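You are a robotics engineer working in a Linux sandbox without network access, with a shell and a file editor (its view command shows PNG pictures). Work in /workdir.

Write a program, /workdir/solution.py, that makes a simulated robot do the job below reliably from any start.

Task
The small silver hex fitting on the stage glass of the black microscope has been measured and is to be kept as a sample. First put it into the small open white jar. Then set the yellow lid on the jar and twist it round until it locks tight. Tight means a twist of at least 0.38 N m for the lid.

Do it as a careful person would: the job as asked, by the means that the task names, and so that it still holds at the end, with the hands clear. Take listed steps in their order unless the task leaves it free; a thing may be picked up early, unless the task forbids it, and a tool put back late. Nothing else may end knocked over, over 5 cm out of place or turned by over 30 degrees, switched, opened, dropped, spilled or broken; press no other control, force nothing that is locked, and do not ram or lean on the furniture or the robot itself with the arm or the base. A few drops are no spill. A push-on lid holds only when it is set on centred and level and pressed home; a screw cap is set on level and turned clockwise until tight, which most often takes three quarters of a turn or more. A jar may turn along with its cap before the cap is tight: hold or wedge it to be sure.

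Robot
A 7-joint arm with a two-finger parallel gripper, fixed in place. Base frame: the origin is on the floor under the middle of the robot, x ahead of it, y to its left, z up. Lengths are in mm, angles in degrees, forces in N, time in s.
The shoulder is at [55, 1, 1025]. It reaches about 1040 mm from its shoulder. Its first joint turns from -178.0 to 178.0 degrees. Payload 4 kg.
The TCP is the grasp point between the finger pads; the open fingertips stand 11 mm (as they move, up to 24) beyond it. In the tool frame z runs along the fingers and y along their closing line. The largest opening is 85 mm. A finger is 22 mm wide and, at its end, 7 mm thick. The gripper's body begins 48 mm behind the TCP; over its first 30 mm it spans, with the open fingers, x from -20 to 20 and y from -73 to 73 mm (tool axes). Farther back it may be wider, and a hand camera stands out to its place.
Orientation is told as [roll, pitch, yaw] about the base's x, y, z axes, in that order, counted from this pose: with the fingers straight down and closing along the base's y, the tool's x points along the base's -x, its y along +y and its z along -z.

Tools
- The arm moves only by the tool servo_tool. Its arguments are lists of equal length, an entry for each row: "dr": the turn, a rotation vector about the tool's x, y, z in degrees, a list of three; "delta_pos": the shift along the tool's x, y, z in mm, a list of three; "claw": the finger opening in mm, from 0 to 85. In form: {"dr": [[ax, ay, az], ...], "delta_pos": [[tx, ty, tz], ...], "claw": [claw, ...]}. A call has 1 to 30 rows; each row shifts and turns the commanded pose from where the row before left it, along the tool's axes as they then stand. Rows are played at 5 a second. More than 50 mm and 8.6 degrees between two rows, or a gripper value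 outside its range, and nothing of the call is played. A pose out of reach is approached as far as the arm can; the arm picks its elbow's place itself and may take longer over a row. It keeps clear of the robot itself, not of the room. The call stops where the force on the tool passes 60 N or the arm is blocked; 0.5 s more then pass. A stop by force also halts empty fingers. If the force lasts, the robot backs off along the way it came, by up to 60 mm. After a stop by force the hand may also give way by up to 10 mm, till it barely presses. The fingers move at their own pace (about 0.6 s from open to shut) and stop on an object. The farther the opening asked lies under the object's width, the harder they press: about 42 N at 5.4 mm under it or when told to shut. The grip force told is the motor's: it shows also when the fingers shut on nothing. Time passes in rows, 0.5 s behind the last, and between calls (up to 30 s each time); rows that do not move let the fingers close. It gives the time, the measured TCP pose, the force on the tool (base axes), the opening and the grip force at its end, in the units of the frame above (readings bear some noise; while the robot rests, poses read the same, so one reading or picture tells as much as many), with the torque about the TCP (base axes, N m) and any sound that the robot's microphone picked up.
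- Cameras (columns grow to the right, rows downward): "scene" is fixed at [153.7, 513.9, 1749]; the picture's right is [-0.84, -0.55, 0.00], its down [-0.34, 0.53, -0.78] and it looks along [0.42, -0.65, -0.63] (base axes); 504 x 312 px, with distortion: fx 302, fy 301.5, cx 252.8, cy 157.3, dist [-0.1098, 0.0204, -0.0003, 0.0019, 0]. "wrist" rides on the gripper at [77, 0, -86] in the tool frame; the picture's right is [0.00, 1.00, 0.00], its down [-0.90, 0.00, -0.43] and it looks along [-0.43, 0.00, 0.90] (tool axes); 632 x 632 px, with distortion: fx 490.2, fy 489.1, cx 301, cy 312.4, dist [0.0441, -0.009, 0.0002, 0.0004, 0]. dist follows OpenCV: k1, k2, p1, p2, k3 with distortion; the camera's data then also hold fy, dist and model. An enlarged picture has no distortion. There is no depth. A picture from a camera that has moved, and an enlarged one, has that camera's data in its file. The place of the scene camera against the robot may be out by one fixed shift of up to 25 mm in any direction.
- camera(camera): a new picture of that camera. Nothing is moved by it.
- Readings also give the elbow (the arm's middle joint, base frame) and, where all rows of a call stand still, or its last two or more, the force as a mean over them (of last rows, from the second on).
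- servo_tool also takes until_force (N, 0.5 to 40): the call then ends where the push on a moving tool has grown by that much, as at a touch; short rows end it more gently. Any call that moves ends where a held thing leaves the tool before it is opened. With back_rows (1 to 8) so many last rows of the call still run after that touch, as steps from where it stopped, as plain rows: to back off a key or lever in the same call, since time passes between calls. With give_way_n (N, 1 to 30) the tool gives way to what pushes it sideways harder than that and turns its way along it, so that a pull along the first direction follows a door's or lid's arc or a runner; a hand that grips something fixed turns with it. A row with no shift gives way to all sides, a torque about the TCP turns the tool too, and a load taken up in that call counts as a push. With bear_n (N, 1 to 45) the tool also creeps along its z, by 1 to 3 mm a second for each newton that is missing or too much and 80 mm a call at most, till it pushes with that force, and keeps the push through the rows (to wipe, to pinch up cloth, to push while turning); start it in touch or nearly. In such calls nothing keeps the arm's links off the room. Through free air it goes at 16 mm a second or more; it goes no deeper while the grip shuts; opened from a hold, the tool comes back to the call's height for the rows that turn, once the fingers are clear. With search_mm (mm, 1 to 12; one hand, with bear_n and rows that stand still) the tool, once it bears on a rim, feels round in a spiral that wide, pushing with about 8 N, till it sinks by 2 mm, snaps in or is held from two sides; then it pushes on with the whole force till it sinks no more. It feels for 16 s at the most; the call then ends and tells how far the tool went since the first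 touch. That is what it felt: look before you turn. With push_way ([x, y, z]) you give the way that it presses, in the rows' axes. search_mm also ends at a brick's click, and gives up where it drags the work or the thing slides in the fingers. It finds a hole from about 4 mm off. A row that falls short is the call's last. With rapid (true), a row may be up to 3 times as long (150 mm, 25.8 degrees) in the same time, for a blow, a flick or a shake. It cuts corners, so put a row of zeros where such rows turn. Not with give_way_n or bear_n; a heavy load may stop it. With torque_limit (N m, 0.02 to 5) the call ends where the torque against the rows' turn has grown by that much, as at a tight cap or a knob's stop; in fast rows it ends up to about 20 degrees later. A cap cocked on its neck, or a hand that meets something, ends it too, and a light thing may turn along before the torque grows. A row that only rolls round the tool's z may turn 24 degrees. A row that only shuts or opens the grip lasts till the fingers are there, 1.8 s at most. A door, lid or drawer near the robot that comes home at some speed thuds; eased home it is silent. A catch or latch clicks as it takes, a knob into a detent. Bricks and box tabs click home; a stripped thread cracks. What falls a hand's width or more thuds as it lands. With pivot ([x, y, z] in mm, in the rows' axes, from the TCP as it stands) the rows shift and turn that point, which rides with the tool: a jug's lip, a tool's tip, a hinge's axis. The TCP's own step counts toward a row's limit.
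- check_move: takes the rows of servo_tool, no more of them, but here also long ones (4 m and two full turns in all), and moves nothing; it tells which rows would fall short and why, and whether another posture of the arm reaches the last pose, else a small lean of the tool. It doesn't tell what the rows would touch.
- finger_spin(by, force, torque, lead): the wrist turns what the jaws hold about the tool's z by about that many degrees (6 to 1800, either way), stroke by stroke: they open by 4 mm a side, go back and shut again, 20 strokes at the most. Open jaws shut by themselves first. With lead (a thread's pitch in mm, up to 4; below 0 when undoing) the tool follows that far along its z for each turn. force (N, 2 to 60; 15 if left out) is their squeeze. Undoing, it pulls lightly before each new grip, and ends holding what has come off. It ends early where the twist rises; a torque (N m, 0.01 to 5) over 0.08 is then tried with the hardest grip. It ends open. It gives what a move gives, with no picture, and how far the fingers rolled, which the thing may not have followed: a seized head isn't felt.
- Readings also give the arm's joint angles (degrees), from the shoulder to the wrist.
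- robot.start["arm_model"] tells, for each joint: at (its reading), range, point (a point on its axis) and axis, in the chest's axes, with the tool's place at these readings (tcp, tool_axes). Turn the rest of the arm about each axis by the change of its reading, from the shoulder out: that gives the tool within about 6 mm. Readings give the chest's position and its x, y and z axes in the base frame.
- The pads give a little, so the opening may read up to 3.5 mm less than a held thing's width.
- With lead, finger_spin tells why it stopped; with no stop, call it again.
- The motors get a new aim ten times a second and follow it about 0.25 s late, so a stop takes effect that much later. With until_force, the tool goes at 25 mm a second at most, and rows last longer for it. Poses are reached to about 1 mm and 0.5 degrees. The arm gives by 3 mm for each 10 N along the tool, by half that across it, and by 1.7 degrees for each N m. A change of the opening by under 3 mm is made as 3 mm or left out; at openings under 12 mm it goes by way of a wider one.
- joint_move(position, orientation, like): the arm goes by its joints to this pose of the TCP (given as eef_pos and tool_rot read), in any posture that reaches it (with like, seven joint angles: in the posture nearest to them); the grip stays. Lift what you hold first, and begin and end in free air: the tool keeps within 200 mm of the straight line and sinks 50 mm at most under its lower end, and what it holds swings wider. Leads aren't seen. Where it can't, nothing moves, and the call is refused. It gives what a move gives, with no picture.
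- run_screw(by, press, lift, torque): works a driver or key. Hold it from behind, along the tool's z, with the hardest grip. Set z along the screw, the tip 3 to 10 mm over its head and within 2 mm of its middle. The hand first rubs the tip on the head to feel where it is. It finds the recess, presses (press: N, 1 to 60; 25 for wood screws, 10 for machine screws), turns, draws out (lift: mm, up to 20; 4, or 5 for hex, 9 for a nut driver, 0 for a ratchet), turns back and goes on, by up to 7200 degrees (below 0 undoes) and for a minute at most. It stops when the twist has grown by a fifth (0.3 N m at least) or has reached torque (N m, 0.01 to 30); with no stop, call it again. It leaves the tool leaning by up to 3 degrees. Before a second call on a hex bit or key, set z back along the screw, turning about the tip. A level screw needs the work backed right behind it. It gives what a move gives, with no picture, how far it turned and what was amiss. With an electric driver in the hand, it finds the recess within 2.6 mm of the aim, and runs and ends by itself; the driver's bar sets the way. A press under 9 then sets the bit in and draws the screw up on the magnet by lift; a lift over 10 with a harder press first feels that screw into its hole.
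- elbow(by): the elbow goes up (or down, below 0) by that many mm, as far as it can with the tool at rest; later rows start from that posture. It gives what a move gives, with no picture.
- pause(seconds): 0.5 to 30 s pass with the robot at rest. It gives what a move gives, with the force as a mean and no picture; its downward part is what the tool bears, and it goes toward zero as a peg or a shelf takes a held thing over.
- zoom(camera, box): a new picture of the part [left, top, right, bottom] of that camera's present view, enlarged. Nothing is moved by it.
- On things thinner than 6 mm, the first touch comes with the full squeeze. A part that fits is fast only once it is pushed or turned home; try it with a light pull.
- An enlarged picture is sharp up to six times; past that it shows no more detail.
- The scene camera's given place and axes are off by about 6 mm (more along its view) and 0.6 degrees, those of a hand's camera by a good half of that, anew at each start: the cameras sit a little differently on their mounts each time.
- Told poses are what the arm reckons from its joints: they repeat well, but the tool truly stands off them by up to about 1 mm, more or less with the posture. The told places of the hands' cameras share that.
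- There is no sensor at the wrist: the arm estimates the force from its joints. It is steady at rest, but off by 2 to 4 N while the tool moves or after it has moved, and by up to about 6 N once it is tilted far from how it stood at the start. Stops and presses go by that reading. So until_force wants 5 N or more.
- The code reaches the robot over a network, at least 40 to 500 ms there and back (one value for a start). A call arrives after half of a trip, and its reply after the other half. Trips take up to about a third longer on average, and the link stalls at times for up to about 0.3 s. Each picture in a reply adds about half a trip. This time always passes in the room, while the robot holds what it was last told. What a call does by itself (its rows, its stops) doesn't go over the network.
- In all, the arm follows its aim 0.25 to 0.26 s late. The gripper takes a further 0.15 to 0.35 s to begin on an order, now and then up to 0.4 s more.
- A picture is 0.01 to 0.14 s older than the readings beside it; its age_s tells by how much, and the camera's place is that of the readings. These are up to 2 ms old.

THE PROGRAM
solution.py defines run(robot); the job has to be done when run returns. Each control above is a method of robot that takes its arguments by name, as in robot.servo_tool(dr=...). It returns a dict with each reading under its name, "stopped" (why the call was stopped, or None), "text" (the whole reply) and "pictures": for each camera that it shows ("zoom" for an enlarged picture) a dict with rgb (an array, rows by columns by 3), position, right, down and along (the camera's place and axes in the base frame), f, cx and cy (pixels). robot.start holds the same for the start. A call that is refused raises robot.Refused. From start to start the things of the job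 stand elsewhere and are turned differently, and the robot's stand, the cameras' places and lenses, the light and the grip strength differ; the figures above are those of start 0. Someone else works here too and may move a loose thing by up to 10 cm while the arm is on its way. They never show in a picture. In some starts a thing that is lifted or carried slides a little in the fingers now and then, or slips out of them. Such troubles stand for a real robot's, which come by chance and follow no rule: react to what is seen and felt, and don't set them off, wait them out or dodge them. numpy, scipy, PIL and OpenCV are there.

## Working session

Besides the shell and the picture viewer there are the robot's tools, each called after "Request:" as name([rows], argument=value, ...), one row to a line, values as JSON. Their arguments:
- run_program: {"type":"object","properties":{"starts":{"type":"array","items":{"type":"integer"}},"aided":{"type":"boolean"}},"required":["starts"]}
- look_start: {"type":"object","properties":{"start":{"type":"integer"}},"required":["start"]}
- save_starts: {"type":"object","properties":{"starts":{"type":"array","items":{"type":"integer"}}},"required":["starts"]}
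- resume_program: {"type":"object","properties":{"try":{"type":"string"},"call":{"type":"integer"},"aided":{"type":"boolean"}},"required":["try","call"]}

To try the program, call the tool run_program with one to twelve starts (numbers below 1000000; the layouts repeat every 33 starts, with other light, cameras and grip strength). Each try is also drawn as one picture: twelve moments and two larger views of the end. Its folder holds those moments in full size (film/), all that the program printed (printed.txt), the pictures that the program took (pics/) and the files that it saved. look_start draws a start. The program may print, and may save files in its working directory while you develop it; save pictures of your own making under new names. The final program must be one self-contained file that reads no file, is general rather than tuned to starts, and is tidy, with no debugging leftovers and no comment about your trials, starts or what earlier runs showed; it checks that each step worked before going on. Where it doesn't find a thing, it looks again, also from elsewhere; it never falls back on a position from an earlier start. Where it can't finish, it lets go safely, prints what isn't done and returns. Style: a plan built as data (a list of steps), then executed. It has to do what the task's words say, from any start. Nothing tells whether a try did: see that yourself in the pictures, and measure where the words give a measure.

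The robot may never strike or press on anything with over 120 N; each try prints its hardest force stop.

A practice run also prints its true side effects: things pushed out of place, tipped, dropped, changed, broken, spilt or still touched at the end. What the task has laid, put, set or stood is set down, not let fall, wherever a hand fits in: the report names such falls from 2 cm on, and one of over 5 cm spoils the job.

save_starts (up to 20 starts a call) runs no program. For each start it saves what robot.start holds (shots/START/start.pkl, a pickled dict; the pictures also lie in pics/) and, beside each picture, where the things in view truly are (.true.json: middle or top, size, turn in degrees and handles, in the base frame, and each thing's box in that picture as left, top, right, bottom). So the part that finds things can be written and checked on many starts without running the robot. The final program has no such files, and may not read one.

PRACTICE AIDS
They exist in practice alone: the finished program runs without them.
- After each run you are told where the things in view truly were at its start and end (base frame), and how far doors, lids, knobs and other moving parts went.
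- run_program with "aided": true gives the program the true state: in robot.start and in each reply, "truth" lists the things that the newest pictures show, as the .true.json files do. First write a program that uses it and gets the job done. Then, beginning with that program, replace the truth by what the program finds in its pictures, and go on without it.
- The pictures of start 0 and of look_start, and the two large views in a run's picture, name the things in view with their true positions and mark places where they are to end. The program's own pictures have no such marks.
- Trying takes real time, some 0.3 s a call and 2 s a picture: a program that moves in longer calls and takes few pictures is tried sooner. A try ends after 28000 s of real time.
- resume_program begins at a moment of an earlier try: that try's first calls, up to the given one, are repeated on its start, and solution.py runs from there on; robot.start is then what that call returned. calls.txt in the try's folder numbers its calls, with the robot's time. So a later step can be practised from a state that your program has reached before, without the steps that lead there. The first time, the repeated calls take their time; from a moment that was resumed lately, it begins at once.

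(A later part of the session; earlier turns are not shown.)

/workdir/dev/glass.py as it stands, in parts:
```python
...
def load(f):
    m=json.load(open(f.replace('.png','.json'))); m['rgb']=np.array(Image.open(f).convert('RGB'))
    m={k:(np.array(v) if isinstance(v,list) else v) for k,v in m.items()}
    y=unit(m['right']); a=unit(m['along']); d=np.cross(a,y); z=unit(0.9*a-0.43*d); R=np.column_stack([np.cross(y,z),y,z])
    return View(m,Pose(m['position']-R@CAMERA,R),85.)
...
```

View /workdir/runs/102_start297/film.png

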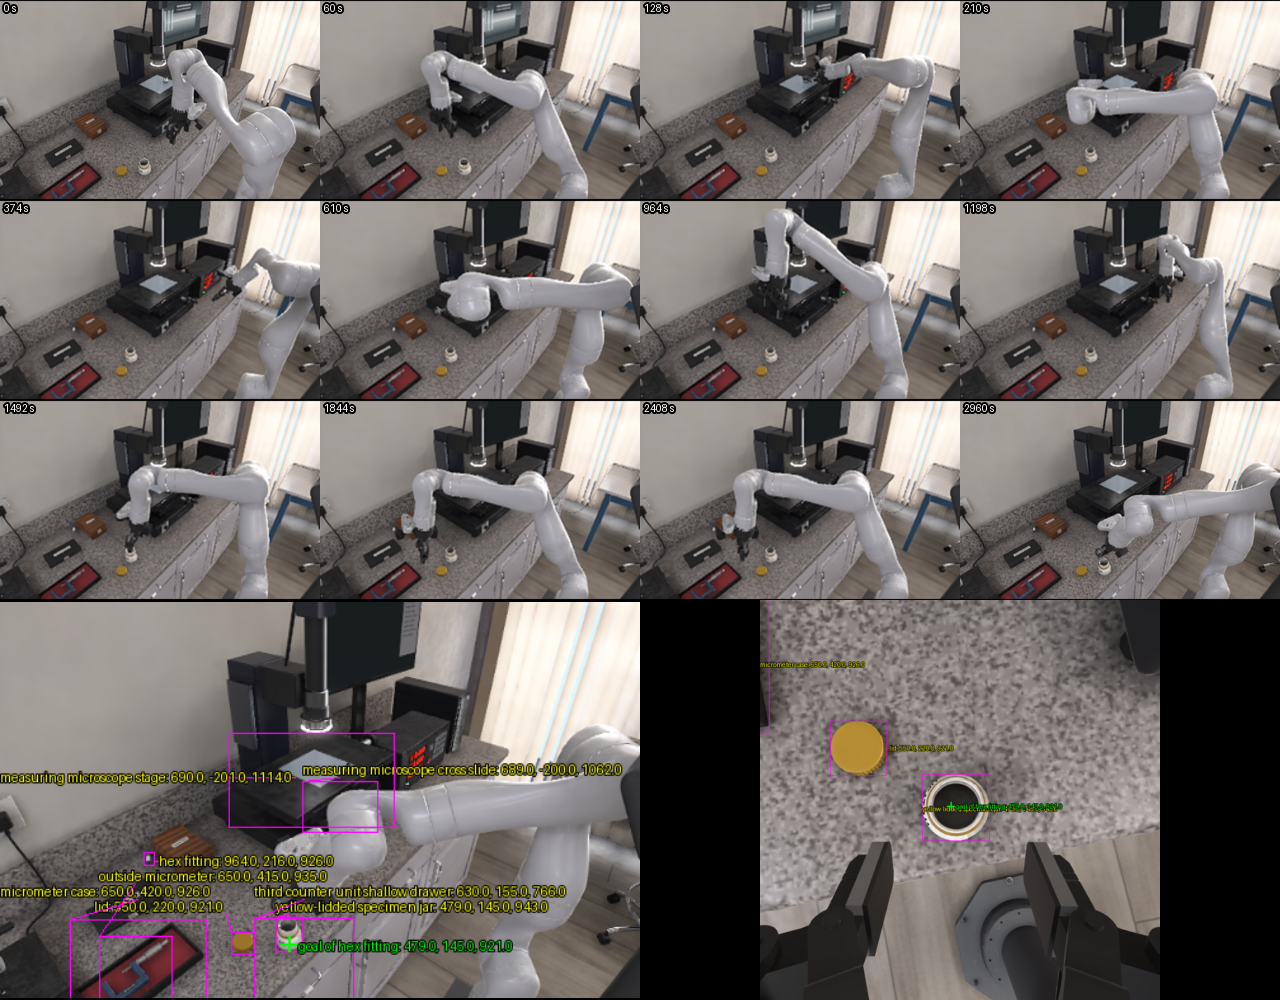

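View /workdir/runs/102_start298/film.png

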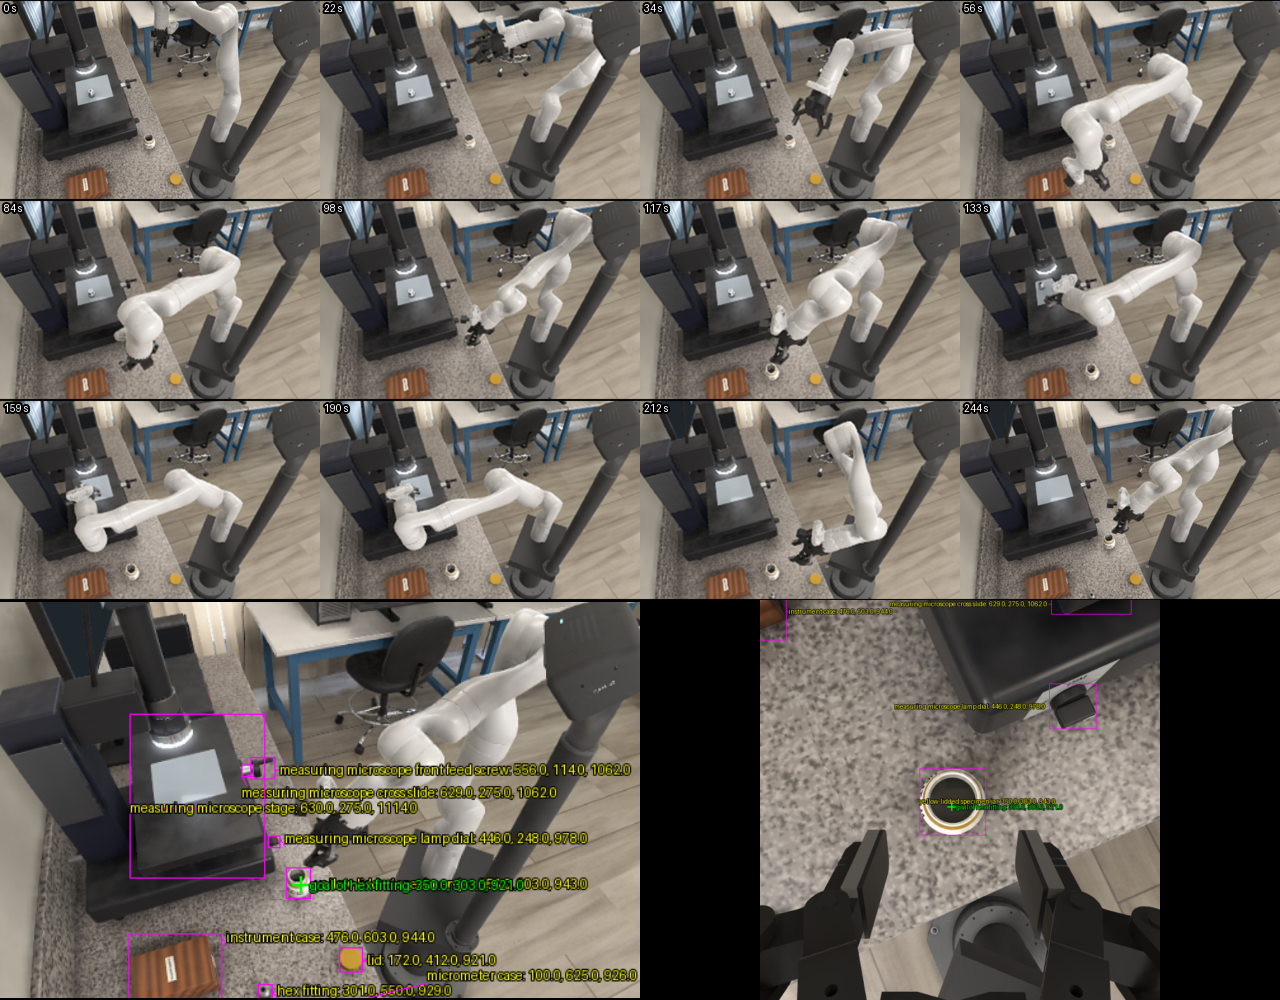

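```bash
cd /workdir; ls runs/102_start297 runs/102_start297/pics | head -30; head -130 runs/102_start297/calls.txt | cut -c1-200
```

```text
runs/102_start297:
calls.txt
film
film.png
pics
printed.txt
solution.py

runs/102_start297/pics:
000_scene.json
000_scene.png
000_wrist.json
000_wrist.png
005_wrist.json
005_wrist.png
009_wrist.json
009_wrist.png
013_wrist.json
013_wrist.png
017_wrist.json
017_wrist.png
021_wrist.json
021_wrist.png
025_wrist.json
025_wrist.png
029_wrist.json
029_wrist.png
034_wrist.json
034_wrist.png
038_wrist.json
1 1.5 s servo_tool
2 9.9 s joint_move
3 11.2 s servo_tool
4 11.5 s camera
5 14.1 s joint_move
6 15.3 s servo_tool
7 15.7 s camera
8 21.3 s joint_move
9 22.5 s servo_tool
10 22.8 s camera
11 26.1 s joint_move
12 27.4 s servo_tool
13 27.7 s camera
14 33.9 s joint_move
15 35.1 s servo_tool
16 35.5 s camera
17 40.5 s joint_move
18 41.7 s servo_tool
19 42.1 s camera
20 52.3 s joint_move
21 53.5 s servo_tool
22 53.8 s camera
23 60.4 s servo_tool
24 64.1 s joint_move
25 65.3 s servo_tool
26 65.6 s camera
27 68.9 s servo_tool
28 70.2 s servo_tool
29 70.5 s camera
30 74.2 s servo_tool
31 76.3 s servo_tool
32 77.4 s servo_tool
33 79.2 s servo_tool
34 81.8 s servo_tool
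35 83.3 s servo_tool
36 84.9 s servo_tool
37 86.2 s servo_tool
38 86.5 s camera
39 88.2 s servo_tool
40 90.1 s servo_tool
41 92.9 s joint_move
42 95.2 s joint_move
43 96.4 s servo_tool
44 96.7 s camera
45 108.6 s servo_tool
46 114.5 s joint_move
47 119.9 s joint_move
48 121.1 s servo_tool
49 121.4 s camera
50 124.2 s servo_tool
51 126.2 s servo_tool
52 127.8 s servo_tool
53 128.9 s servo_tool
54 130.3 s servo_tool
55 133.8 s servo_tool
56 135.6 s servo_tool
57 137.4 s servo_tool
58 140.6 s joint_move
59 142.3 s joint_move
60 143.5 s servo_tool
61 143.8 s camera
62 146.1 s servo_tool
63 148.9 s joint_move
64 150.2 s servo_tool
65 150.5 s camera
66 152.3 s servo_tool
67 156.2 s joint_move
68 158.8 s joint_move
69 160.0 s servo_tool
70 160.3 s camera
71 170.4 s joint_move
72 172.9 s joint_move
73 174.1 s servo_tool
74 174.4 s camera
75 185.2 s joint_move
76 187.9 s joint_move
77 189.2 s servo_tool
78 189.5 s camera
79 199.9 s joint_move
80 203.5 s joint_move
81 204.7 s servo_tool
82 205.1 s camera
83 208.8 s servo_tool
84 210.5 s joint_move
85 211.7 s servo_tool
86 212.1 s camera
87 214.7 s servo_tool
88 216.9 s servo_tool
89 218.3 s servo_tool
90 219.3 s servo_tool
91 221.1 s servo_tool
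92 222.9 s servo_tool
93 224.9 s servo_tool
94 227.0 s joint_move
95 230.4 s joint_move
96 231.7 s servo_tool
97 232.0 s camera
98 234.3 s servo_tool
99 240.1 s joint_move
100 241.4 s servo_tool
101 241.7 s camera
102 243.6 s servo_tool
103 245.4 s joint_move
104 250.9 s joint_move
105 252.2 s servo_tool
106 252.5 s camera
107 267.3 s joint_move
108 270.7 s joint_move
109 274.0 s joint_move
110 275.2 s servo_tool
111 275.6 s camera
112 288.7 s joint_move
113 291.1 s joint_move
114 292.3 s servo_tool
115 292.6 s camera
116 303.6 s joint_move
117 307.5 s joint_move
118 308.7 s servo_tool
119 309.1 s camera
120 321.8 s joint_move
121 323.4 s joint_move
122 324.7 s servo_tool
123 325.0 s camera
124 336.6 s joint_move
125 339.4 s joint_move
126 340.7 s servo_tool
127 341.0 s camera
128 354.3 s joint_move
129 355.5 s servo_tool
130 355.8 s camera
```

View /workdir/runs/102_start299/film.png

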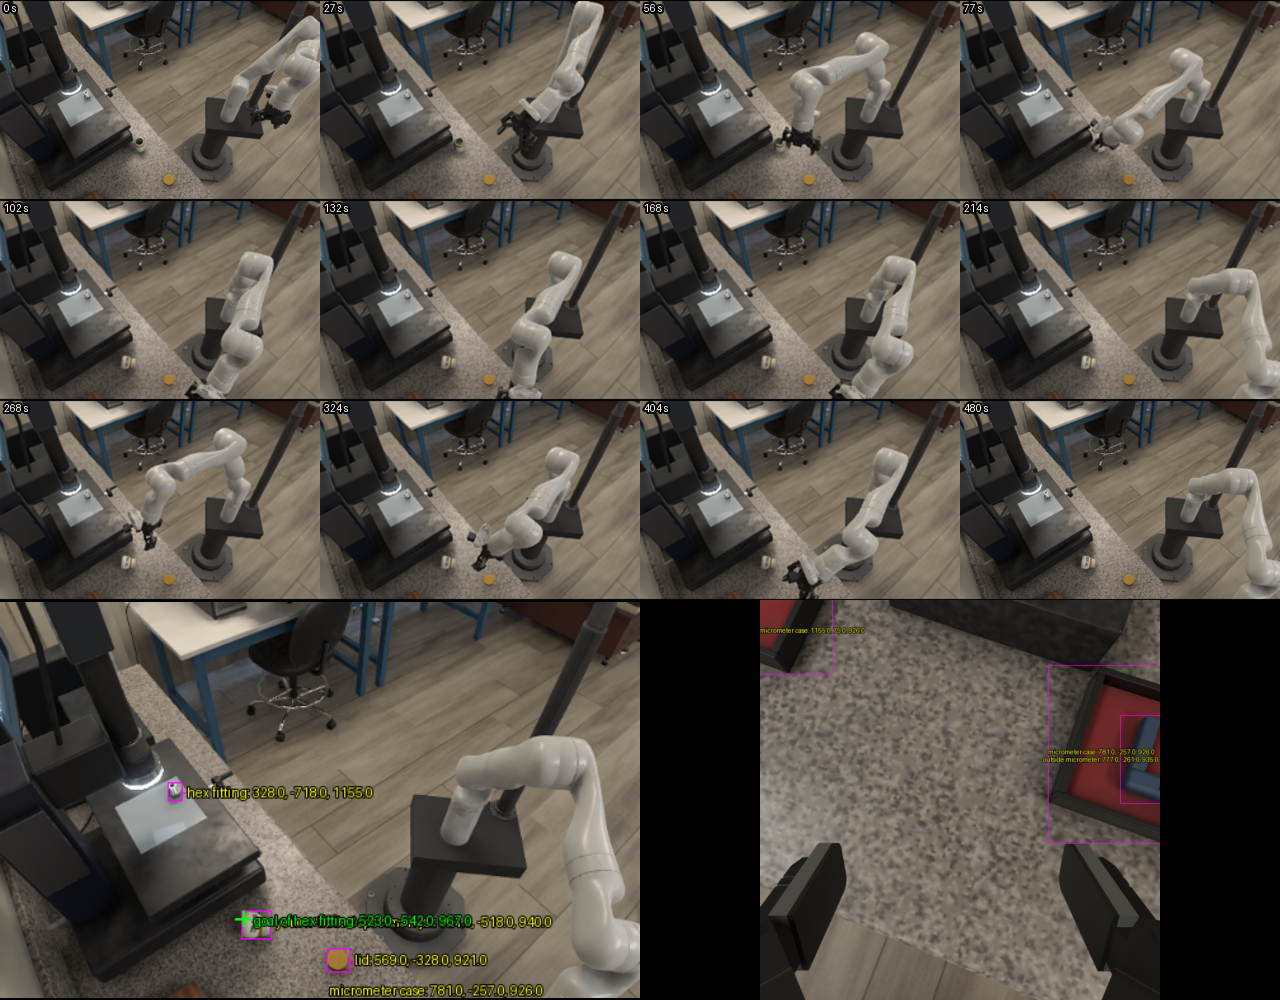

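View /workdir/runs/102_start306/film.png

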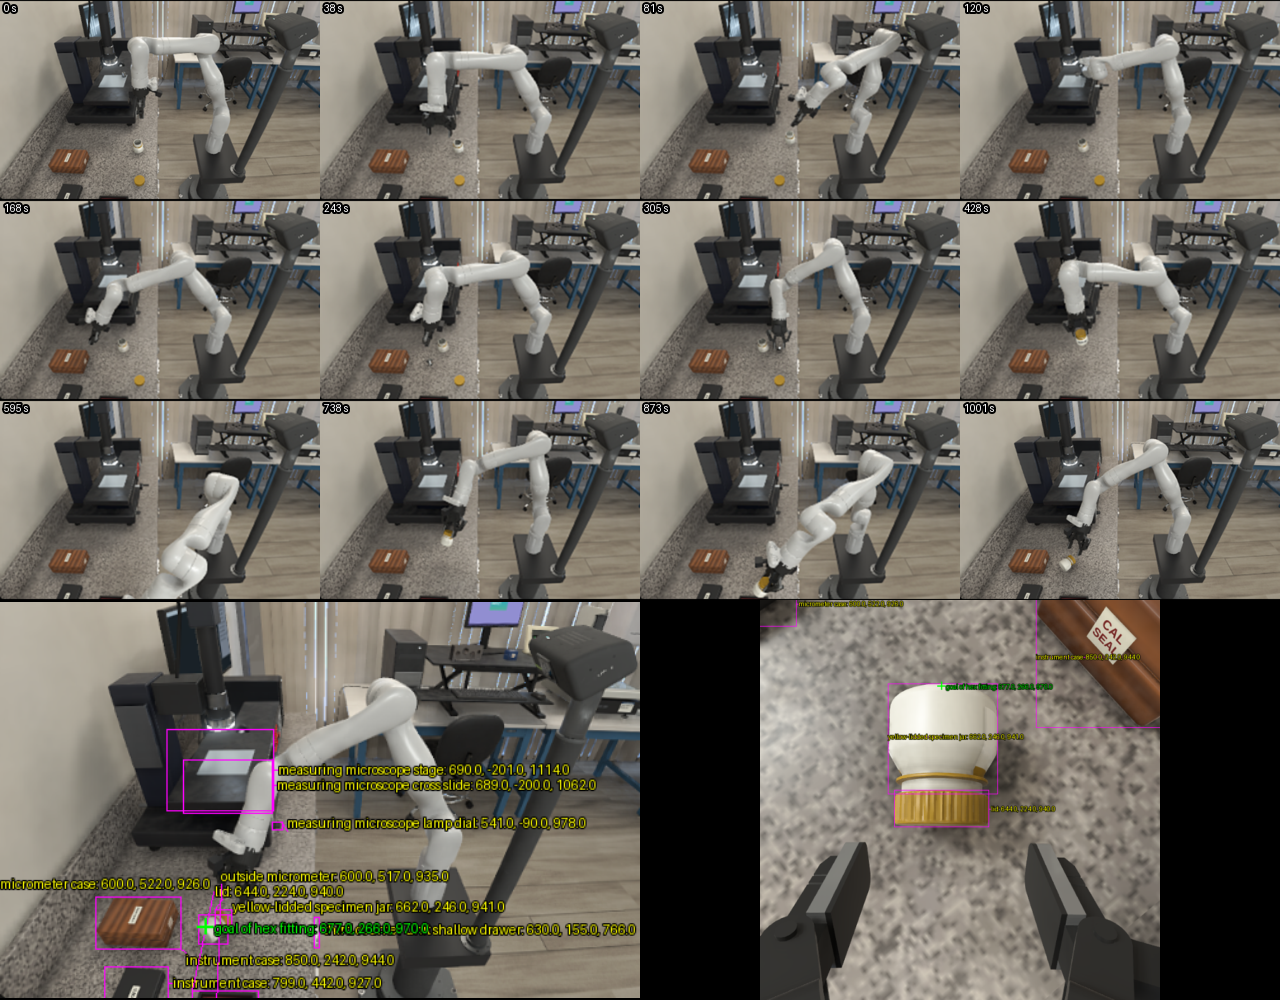

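View /workdir/runs/102_start309/film.png

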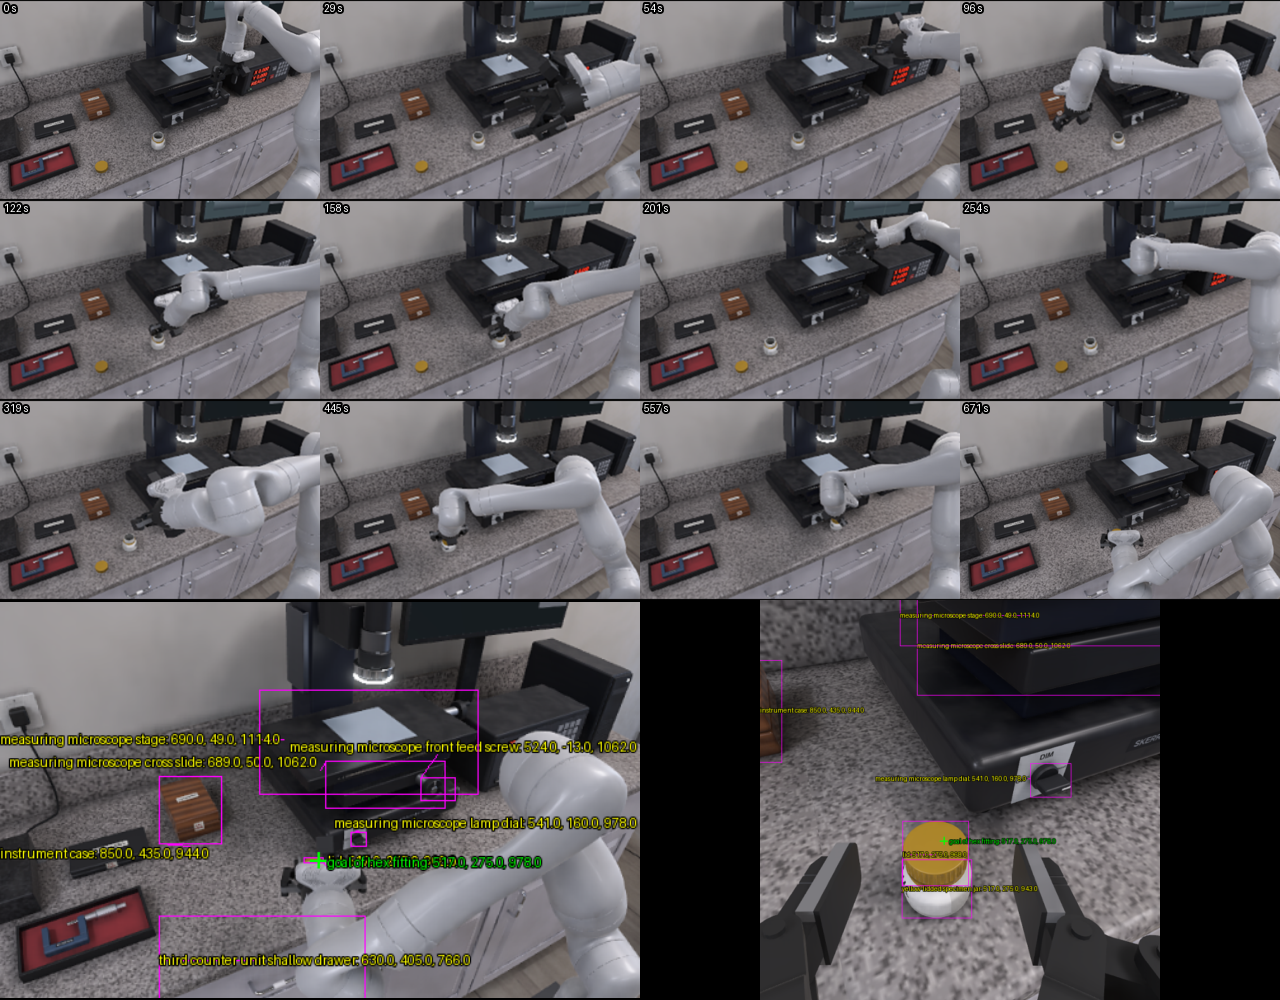

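```bash
cd /workdir; ls src; cat dev/harness.py; cat dev/mk.sh; cat dev/rep.py; cat runs/102_start298/pics/049_wrist.json; ls runs/102_start298/pics | grep png | tr '\n' ' '; nproc
```

```text
a_geom.py
b_arm.py
c_view.py
d_job.py


import pickle, sys, time, traceback
_run = run
ATTEMPTS = 9
def run(robot):
    sys.stdout = open('log.txt', 'w', buffering=1)
    np.set_printoptions(precision=1, suppress=True, linewidth=220)
    pics, T, G = [], {}, globals()
    short = {'hex fitting': 'fit', 'yellow-lidded specimen jar': 'jar', 'lid': 'lid'}
    def who(n=3):
        return '<'.join(f.name for f in traceback.extract_stack()[::-1] if f.name not in ('who', 'call', 'look', 'play', '<genexpr>', 'wrapped', 'run', '<module>', '_run_code', '_run_module_as_main'))[:70]
    def note(r):
        for t in r.get('truth') or []: T[t['name']] = t
    def truth(r):
        out = []
        d = {short[t['name']]: t for t in r.get('truth') or [] if t['name'] in short}
        for n, t in d.items(): out.append(f"{n}{[int(v) for v in t['centre']]}y{t.get('yaw'):.0f}t{t.get('tilt')}")
        if 'jar' in d and 'lid' in d and d['lid']['centre'][2] > 950: out.append(f"REL {wrap(d['lid']['yaw'] - d['jar']['yaw']):.0f}")
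        return ' '.join(out)
    note(robot.start); print('start', truth(robot.start))
    class Spy:
        start, Refused, n = robot.start, robot.Refused, 0
        def __getattr__(s, name):
            def call(**kw):
                Spy.n += 1
                try: r = getattr(robot, name)(**kw)
                except robot.Refused as e:
                    print(Spy.n, name, 'REFUSED', str(e)[:150], who()); raise
                if name == 'check_move':
                    if 'would fall short' in r: print(Spy.n, 'check_move SHORT', r['text'][:200].replace('\n', ' '), who())
                elif name == 'zoom': pass
                elif name == 'camera':
                    note(r); print(Spy.n, f'PIC {len(pics)}', who(), '|', truth(r))
                    pics.append(dict(tag=who(), pic=r['pictures'][kw['camera']], pose=tuple(job[0].arm.pose), truth=r.get('truth'), gap=job[0].arm.gap, mount=job[0].mount if job else None, finds=[], site=(job[0].site.origin, job[0].site.yaw) if job[0].site else None))
                else:
                    R = Rotation.from_euler('xyz', r['tool_rot'], degrees=True).as_matrix() @ TOOL_AT_ZERO
                    extra = [l for l in r['text'].split('\n') if l.split(':')[0] not in ('t', 'eef_pos', 'tool_rot', 'wrist_force', 'mean force', 'ft_torque', 'finger_gap', 'finger_force', 'joint angles', 'elbow', 'chest position', 'chest axes', "joints allow a turn about the tool's z of")]
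                    print(Spy.n, f"t{r['t']:.0f}", name[:5], '<'.join(who().split('<')[:3]), np.array(r['eef_pos']), f"h{heading_of(R):.1f} t{np.degrees(np.arccos(np.clip(-R[2,2],-1,1))):.1f} r{np.degrees(R[2,1]):.1f}", 'F', np.array(r['wrist_force']), 'Tz', r['ft_torque'][2], 'g', r['finger_gap'], r['finger_force'], 'q', np.round(r['joint angles']).astype(int), ' '.join(extra)[:130])
                return r
            return call
    def spy(name):
        f = G[name]
        def wrapped(view, *a):
            t = time.process_time(); r = f(view, *a); v = view[0] if isinstance(view, list) else view
            s = r if not isinstance(r, (Pose, Site)) else (r.origin, round(r.yaw, 1)) if isinstance(r, Site) else (r.p, 'axis', np.degrees(r.R[:2, 2]))
            print('   ', name, s, [round(float(x), 2) for x in getattr(v, 'debug', ())], f'{time.process_time() - t:.1f}s')
            if pics: pics[-1]['finds'].append((name, tuple(r) if isinstance(r, Pose) else (r.origin, r.yaw) if isinstance(r, Site) else r, [tuple(x) if isinstance(x, Pose) else x for x in a if not isinstance(x, Site)]))
            return r
        G[name] = wrapped
    for name in [n for n in G if n.startswith('find_') and n not in ('find_loose_lid', 'find_capped_jar')] + ['fit_glass', 'pick_out_fitting', 'mount_error', 'jar_is_filled']: spy(name)
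    job = []; init = Job.__init__
    def keep(self, r): init(self, r); job.append(self)
    Job.__init__ = keep
    def probe(self, *v):
        if 'truth' in robot.start and 'PROBES' in G:
            Spy.n += 1; print('# probe', np.array(v), truth(robot.camera(camera='wrist')))
        else: print('# probe', np.array(v))
    Job.probe = probe
    def plain(v):
        if isinstance(v, Pose): return ('Pose', v.p, v.R)
        if isinstance(v, Hold): return ('Hold',) + tuple(map(plain, v))
        if isinstance(v, Site): return ('Site', v.origin, v.yaw)
        if isinstance(v, dict): return v.copy()
        if isinstance(v, list): return [] if v and isinstance(v[0], Pose) else list(v)
        if isinstance(v, tuple): return ('tuple',) + tuple(map(plain, v))
        return v
    def fancy(v):
        if isinstance(v, tuple): return Pose(*v[1:]) if v[0] == 'Pose' else Site(*v[1:]) if v[0] == 'Site' else Hold(*map(fancy, v[1:])) if v[0] == 'Hold' else tuple(map(fancy, v[1:]))
        return v
    states = {}
    def marked(step):
        def action(j):
            print('STEP', step.name, 'call', Spy.n)
            states[Spy.n] = dict(step=step.name, job={k: plain(v) for k, v in j.__dict__.items() if k not in ('robot', 'arm', 'kinematics', 'overview')}, claw=j.arm.claw,
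                start={**{k: Spy.start[k] for k in ('arm_model', 'chest position')}, **{k: v for k, v in j.arm.reading.items() if k not in ('pictures', 'truth')}})
            pickle.dump(states, open('states.pkl', 'wb'))
            step.action(j)
        return step._replace(action=action)
    PLAN[:] = map(marked, PLAN)
    if 'STATE' in G:
        import base64
        st = pickle.loads(base64.b64decode(STATE)); Spy.start = st['start']; Spy.n = st['n']
        def keep(self, r):
            init(self, r); job.append(self); self.arm.claw = st['claw']
            for k, v in st['job'].items(): setattr(self, k, fancy(v))
        Job.__init__ = keep
    try: _run(Spy())
    except Exception: traceback.print_exc(file=sys.stdout)
    finally: pickle.dump((pics, T), open('pics.pkl', 'wb'))
cd /workdir; cat src/*.py "$@" > solution.py; python -m pyflakes solution.py 2>/dev/null; python -c "import ast;ast.parse(open('solution.py').read())"
import glob
def rep(a,b):
    hits=[f for f in glob.glob('/workdir/src/*.py') if a in open(f).read()]
    assert len(hits)==1,(a,hits)
    s=open(hits[0]).read(); assert s.count(a)==1; open(hits[0],'w').write(s.replace(a,b))
000_scene.png 000_wrist.png 005_wrist.png 009_wrist.png 013_wrist.png 017_wrist.png 021_wrist.png 027_wrist.png 031_wrist.png 035_wrist.png 039_wrist.png 044_wrist.png 048_wrist.png 061_wrist.png 068_wrist.png 073_wrist.png 081_wrist.png 087_wrist.png 092_wrist.png 125_wrist.png 128_wrist.png 139_wrist.png 2cat: runs/102_start298/pics/049_wrist.json: No such file or directory
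```

```bash
cd /workdir; cat runs/102_start298/pics/092_wrist.json; cat > dev/sheet.py <<'E'
import sys, glob, cv2, numpy as np, json
run, out = sys.argv[1], sys.argv[2]
files = sorted(glob.glob(f'runs/{run}/pics/*_wrist.png'))
lo, hi = (int(sys.argv[3]), int(sys.argv[4])) if len(sys.argv) > 3 else (0, 9999)
size = int(sys.argv[5]) if len(sys.argv) > 5 else 320
tiles = []
for f in files:
    n = int(f.split('/')[-1].split('_')[0])
    if lo <= n <= hi:
        im = cv2.resize(cv2.imread(f), (size, size), interpolation=cv2.INTER_AREA)
        j = json.load(open(f[:-4] + '.json'))
        cv2.putText(im, f"{n} {np.round(j['position']).astype(int).tolist()}", (4, 16), 0, 0.5, (0, 255, 255), 1)
        tiles.append(im)
cols = 1600 // size
while len(tiles) % cols: tiles.append(np.zeros_like(tiles[0]))
cv2.imwrite(out, np.vstack([np.hstack(tiles[i:i + cols]) for i in range(0, len(tiles), cols)]))
E
python dev/sheet.py 102_start298 dev/s298.png 60 140; ls runs/102_start306/pics | grep png | tr '\n' ' '; echo; ls runs/102_start309/pics | grep png | tr '\n' ' '; grep -n camera runs/102_start306/calls.txt | awk '{printf "%s:%s ", $1,$2}'
```

```text
{"position": [583.1, 373.0, 1287.1], "right": [-0.64, -0.7683, -0.0019], "down": [-0.5173, 0.4327, -0.7384], "along": [0.5681, -0.4716, -0.6743], "f": 490.2, "cx": 301.0, "cy": 312.4, "fy": 489.1, "dist": [0.0441, -0.009, 0.0002, 0.0004, 0], "model": "radial", "age_s": 0.088}000_scene.png 000_wrist.png 005_wrist.png 008_wrist.png 013_wrist.png 017_wrist.png 021_wrist.png 025_wrist.png 029_wrist.png 035_wrist.png 038_wrist.png 044_wrist.png 050_wrist.png 054_wrist.png 065_wrist.png 072_wrist.png 077_wrist.png 091_wrist.png 096_wrist.png 101_wrist.png 106_wrist.png 124_wrist.png 128_wrist.png 133_wrist.png 146_wrist.png 150_wrist.png 154_wrist.png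 159_wrist.png 174_wrist.png 178_wrist.png 183_wrist.png 188_wrist.png 197_wrist.png 200_wrist.png 204_wrist.png 214_wrist.png 219_wrist.png 224_wrist.png 227_wrist.png 234_wrist.png 242_wrist.png 246_wrist.png 249_wrist.png 252_wrist.png 256_wrist.png 259_wrist.png 262_wrist.png 266_wrist.png 270_wrist.png 273_wrist.png 276_wrist.png 279_wrist.png 283_wrist.png 286_wrist.png 289_wrist.png 292_wrist.png 295_wrist.png 300_wrist.png 304_wrist.png 307_wrist.png 310_wrist.png 314_wrist.png 317_wrist.png 320_wrist.png 324_wrist.png 328_wrist.png 331_wrist.png 334_wrist.png 337_wrist.png 340_wrist.png 345_wrist.png 348_wrist.png 351_wrist.png 354_wrist.png 357_wrist.png 360_wrist.png 368_wrist.png 371_wrist.png 374_wrist.png 377_wrist.png 380_wrist.png 384_wrist.png 388_wrist.png 391_wrist.png 394_wrist.png 397_wrist.png 401_wrist.png 404_wrist.png 408_wrist.png 411_wrist.png 414_wrist.png 419_wrist.png 423_wrist.png 426_wrist.png 430_wrist.png 434_wrist.png 437_wrist.png 441_wrist.png 445_wrist.png 448_wrist.png 453_wrist.png 456_wrist.png 459_wrist.png 462_wrist.png 465_wrist.png 468_wrist.png 472_wrist.png 476_wrist.png 479_wrist.png 482_wrist.png 485_wrist.png 488_wrist.png 494_wrist.png 497_wrist.png 501_wrist.png 504_wrist.png 507_wrist.png 510_wrist.png 514_wrist.png 517_wrist.png 520_wrist.png 525_wrist.png 529_wrist.png 532_wrist.png 536_wrist.png 539_wrist.png 542_wrist.png 546_wrist.png 549_wrist.png 552_wrist.png 
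000_scene.png 000_wrist.png 005_wrist.png 009_wrist.png 013_wrist.png 017_wrist.png 021_wrist.png 025_wrist.png 029_wrist.png 033_wrist.png 037_wrist.png 041_wrist.png 045_wrist.png 049_wrist.png 053_wrist.png 057_wrist.png 061_wrist.png 066_wrist.png 071_wrist.png 074_wrist.png 086_wrist.png 091_wrist.png 094_wrist.png 105_wrist.png 112_wrist.png 119_wrist.png 133_wrist.png 138_wrist.png 144_wrist.png 148_wrist.png 159_wrist.png 162_wrist.png 166_wrist.png 171_wrist.png 174_wrist.png 178_wrist.png 187_wrist.png 192_wrist.png 197_wrist.png 201_wrist.png 209_wrist.png 220_wrist.png 249_wrist.png 252_wrist.png 265_wrist.png 271_wrist.png 285_wrist.png 289_wrist.png 304_wrist.png 320_wrist.png 323_wrist.png 338_wrist.png 355_wrist.png 370_wrist.png 373_wrist.png 383_wrist.png 4:4:11.8 7:7:15.7 10:10:22.3 13:13:26.5 16:16:33.5 19:19:39.2 22:22:51.0 26:26:64.0 29:29:68.2 34:34:75.1 38:38:82.3 41:41:86.4 50:50:100.9 56:56:109.0 60:60:115.3 71:71:135.4 75:75:144.3 79:79:151.0 83:83:159.2 98:98:190.9 102:102:195.9 106:106:208.8 117:117:225.7 121:121:232.0 125:125:237.4 129:129:251.0 142:142:276.1 146:146:281.8 150:150:290.3 155:155:300.7 163:163:314.5 166:166:317.4 169:169:320.9 178:178:342.0 183:183:351.8 187:187:360.4 190:190:364.0 197:197:375.9 204:204:387.5 208:208:392.6 211:211:396.1 214:214:400.4 217:217:406.5 220:220:410.7 223:223:416.3 227:227:425.9 230:230:429.2 233:233:433.3 236:236:440.1 239:239:445.0 242:242:451.1 245:245:458.6 248:248:461.9 251:251:466.4 254:254:473.2 258:258:484.0 262:262:493.7 265:265:498.9 268:268:503.5 271:271:510.3 274:274:515.5 277:277:521.5 281:281:531.1 284:284:536.3 287:287:540.4 290:290:545.6 293:293:551.0 296:296:556.8 300:300:566.5 303:303:571.3 306:306:576.0 309:309:582.7 312:312:587.2 315:315:593.0 322:322:605.8 325:325:611.1 328:328:615.3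 331:331:621.8 334:334:626.2 337:337:632.0 341:341:641.5 344:344:647.3 347:347:653.9 350:350:660.7 353:353:666.2 356:356:672.1 360:360:681.9 363:363:688.1 366:366:692.8 370:370:705.1 374:374:717.0 377:377:722.7 381:381:733.0 384:384:739.1 387:387:743.8 391:391:756.1 395:395:768.0 398:398:773.9 402:402:784.0 405:405:789.3 408:408:793.6 411:411:800.0 414:414:804.5 417:417:810.1 421:421:819.7 424:424:825.3 427:427:831.9 430:430:838.4 433:433:843.6 436:436:849.3 442:442:861.6 445:445:867.2 448:448:873.9 451:451:880.6 454:454:885.9 457:457:891.8 461:461:901.5 464:464:907.5 467:467:912.0 471:471:924.3 475:475:936.2 478:478:942.1 482:482:952.2 485:485:957.7 488:488:962.0 491:491:968.5 494:494:972.9 497:497:978.7 
```

View /workdir/dev/s298.png

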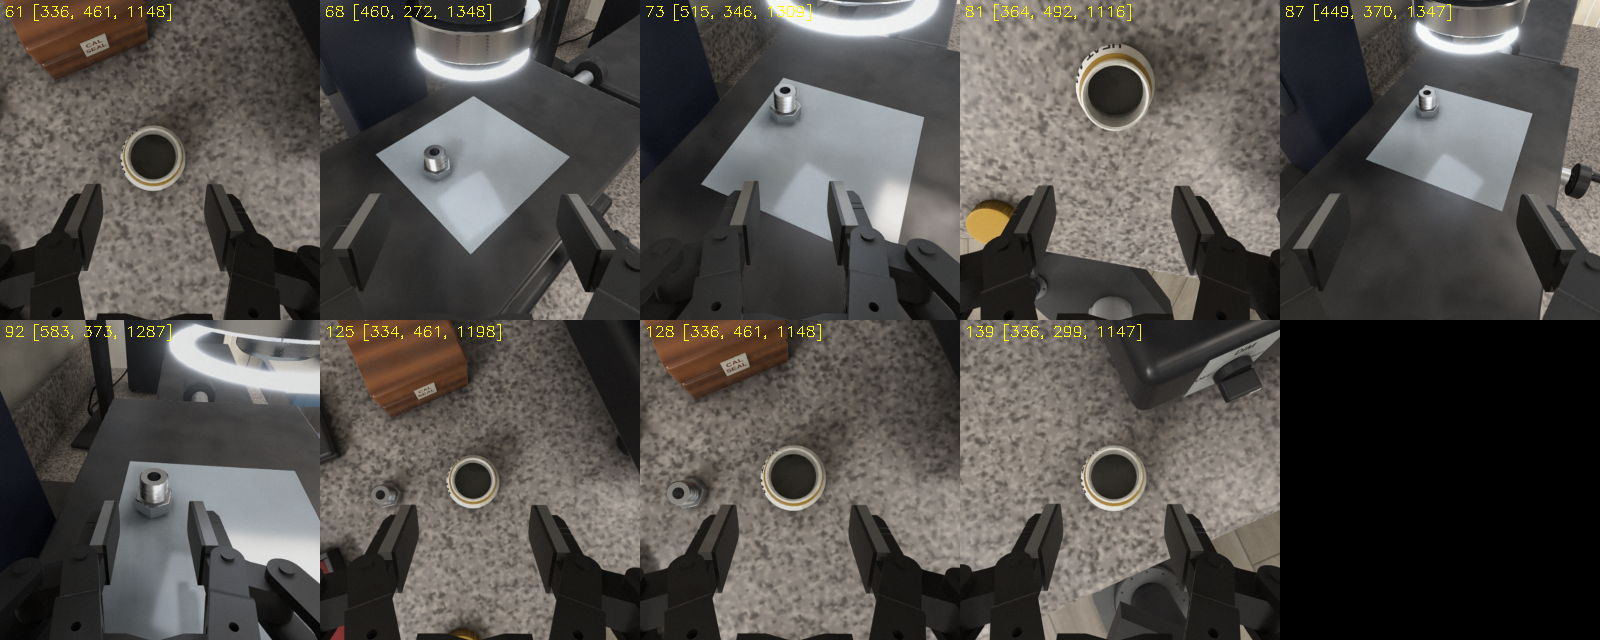

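```bash
cd /workdir; python dev/sheet.py 102_start306 dev/s306.png 178 262; python dev/sheet.py 102_start309 dev/s309.png 160 390; sed -n 183,228p runs/102_start306/calls.txt | tr '\n' ';'
```

```text
183 351.8 s camera;184 353.8 s servo_tool;185 359.3 s joint_move;186 360.3 s servo_tool;187 360.4 s camera;188 362.9 s joint_move;189 363.9 s servo_tool;190 364.0 s camera;191 365.4 s servo_tool;192 367.6 s servo_tool;193 369.3 s servo_tool;194 370.7 s servo_tool;195 374.7 s servo_tool;196 375.8 s servo_tool;197 375.9 s camera;198 377.8 s servo_tool;199 381.3 s servo_tool;200 382.9 s servo_tool;201 384.7 s servo_tool;202 386.3 s servo_tool;203 387.3 s servo_tool;204 387.5 s camera;205 389.8 s servo_tool;206 391.5 s servo_tool;207 392.5 s servo_tool;208 392.6 s camera;209 394.9 s servo_tool;210 396.0 s servo_tool;211 396.1 s camera;212 399.3 s servo_tool;213 400.3 s servo_tool;214 400.4 s camera;215 405.4 s servo_tool;216 406.4 s servo_tool;217 406.5 s camera;218 409.6 s servo_tool;219 410.6 s servo_tool;220 410.7 s camera;221 415.1 s servo_tool;222 416.2 s servo_tool;223 416.3 s camera;224 423.7 s servo_tool;225 424.7 s servo_tool;226 425.8 s servo_tool;227 425.9 s camera;228 428.1 s servo_tool;
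```

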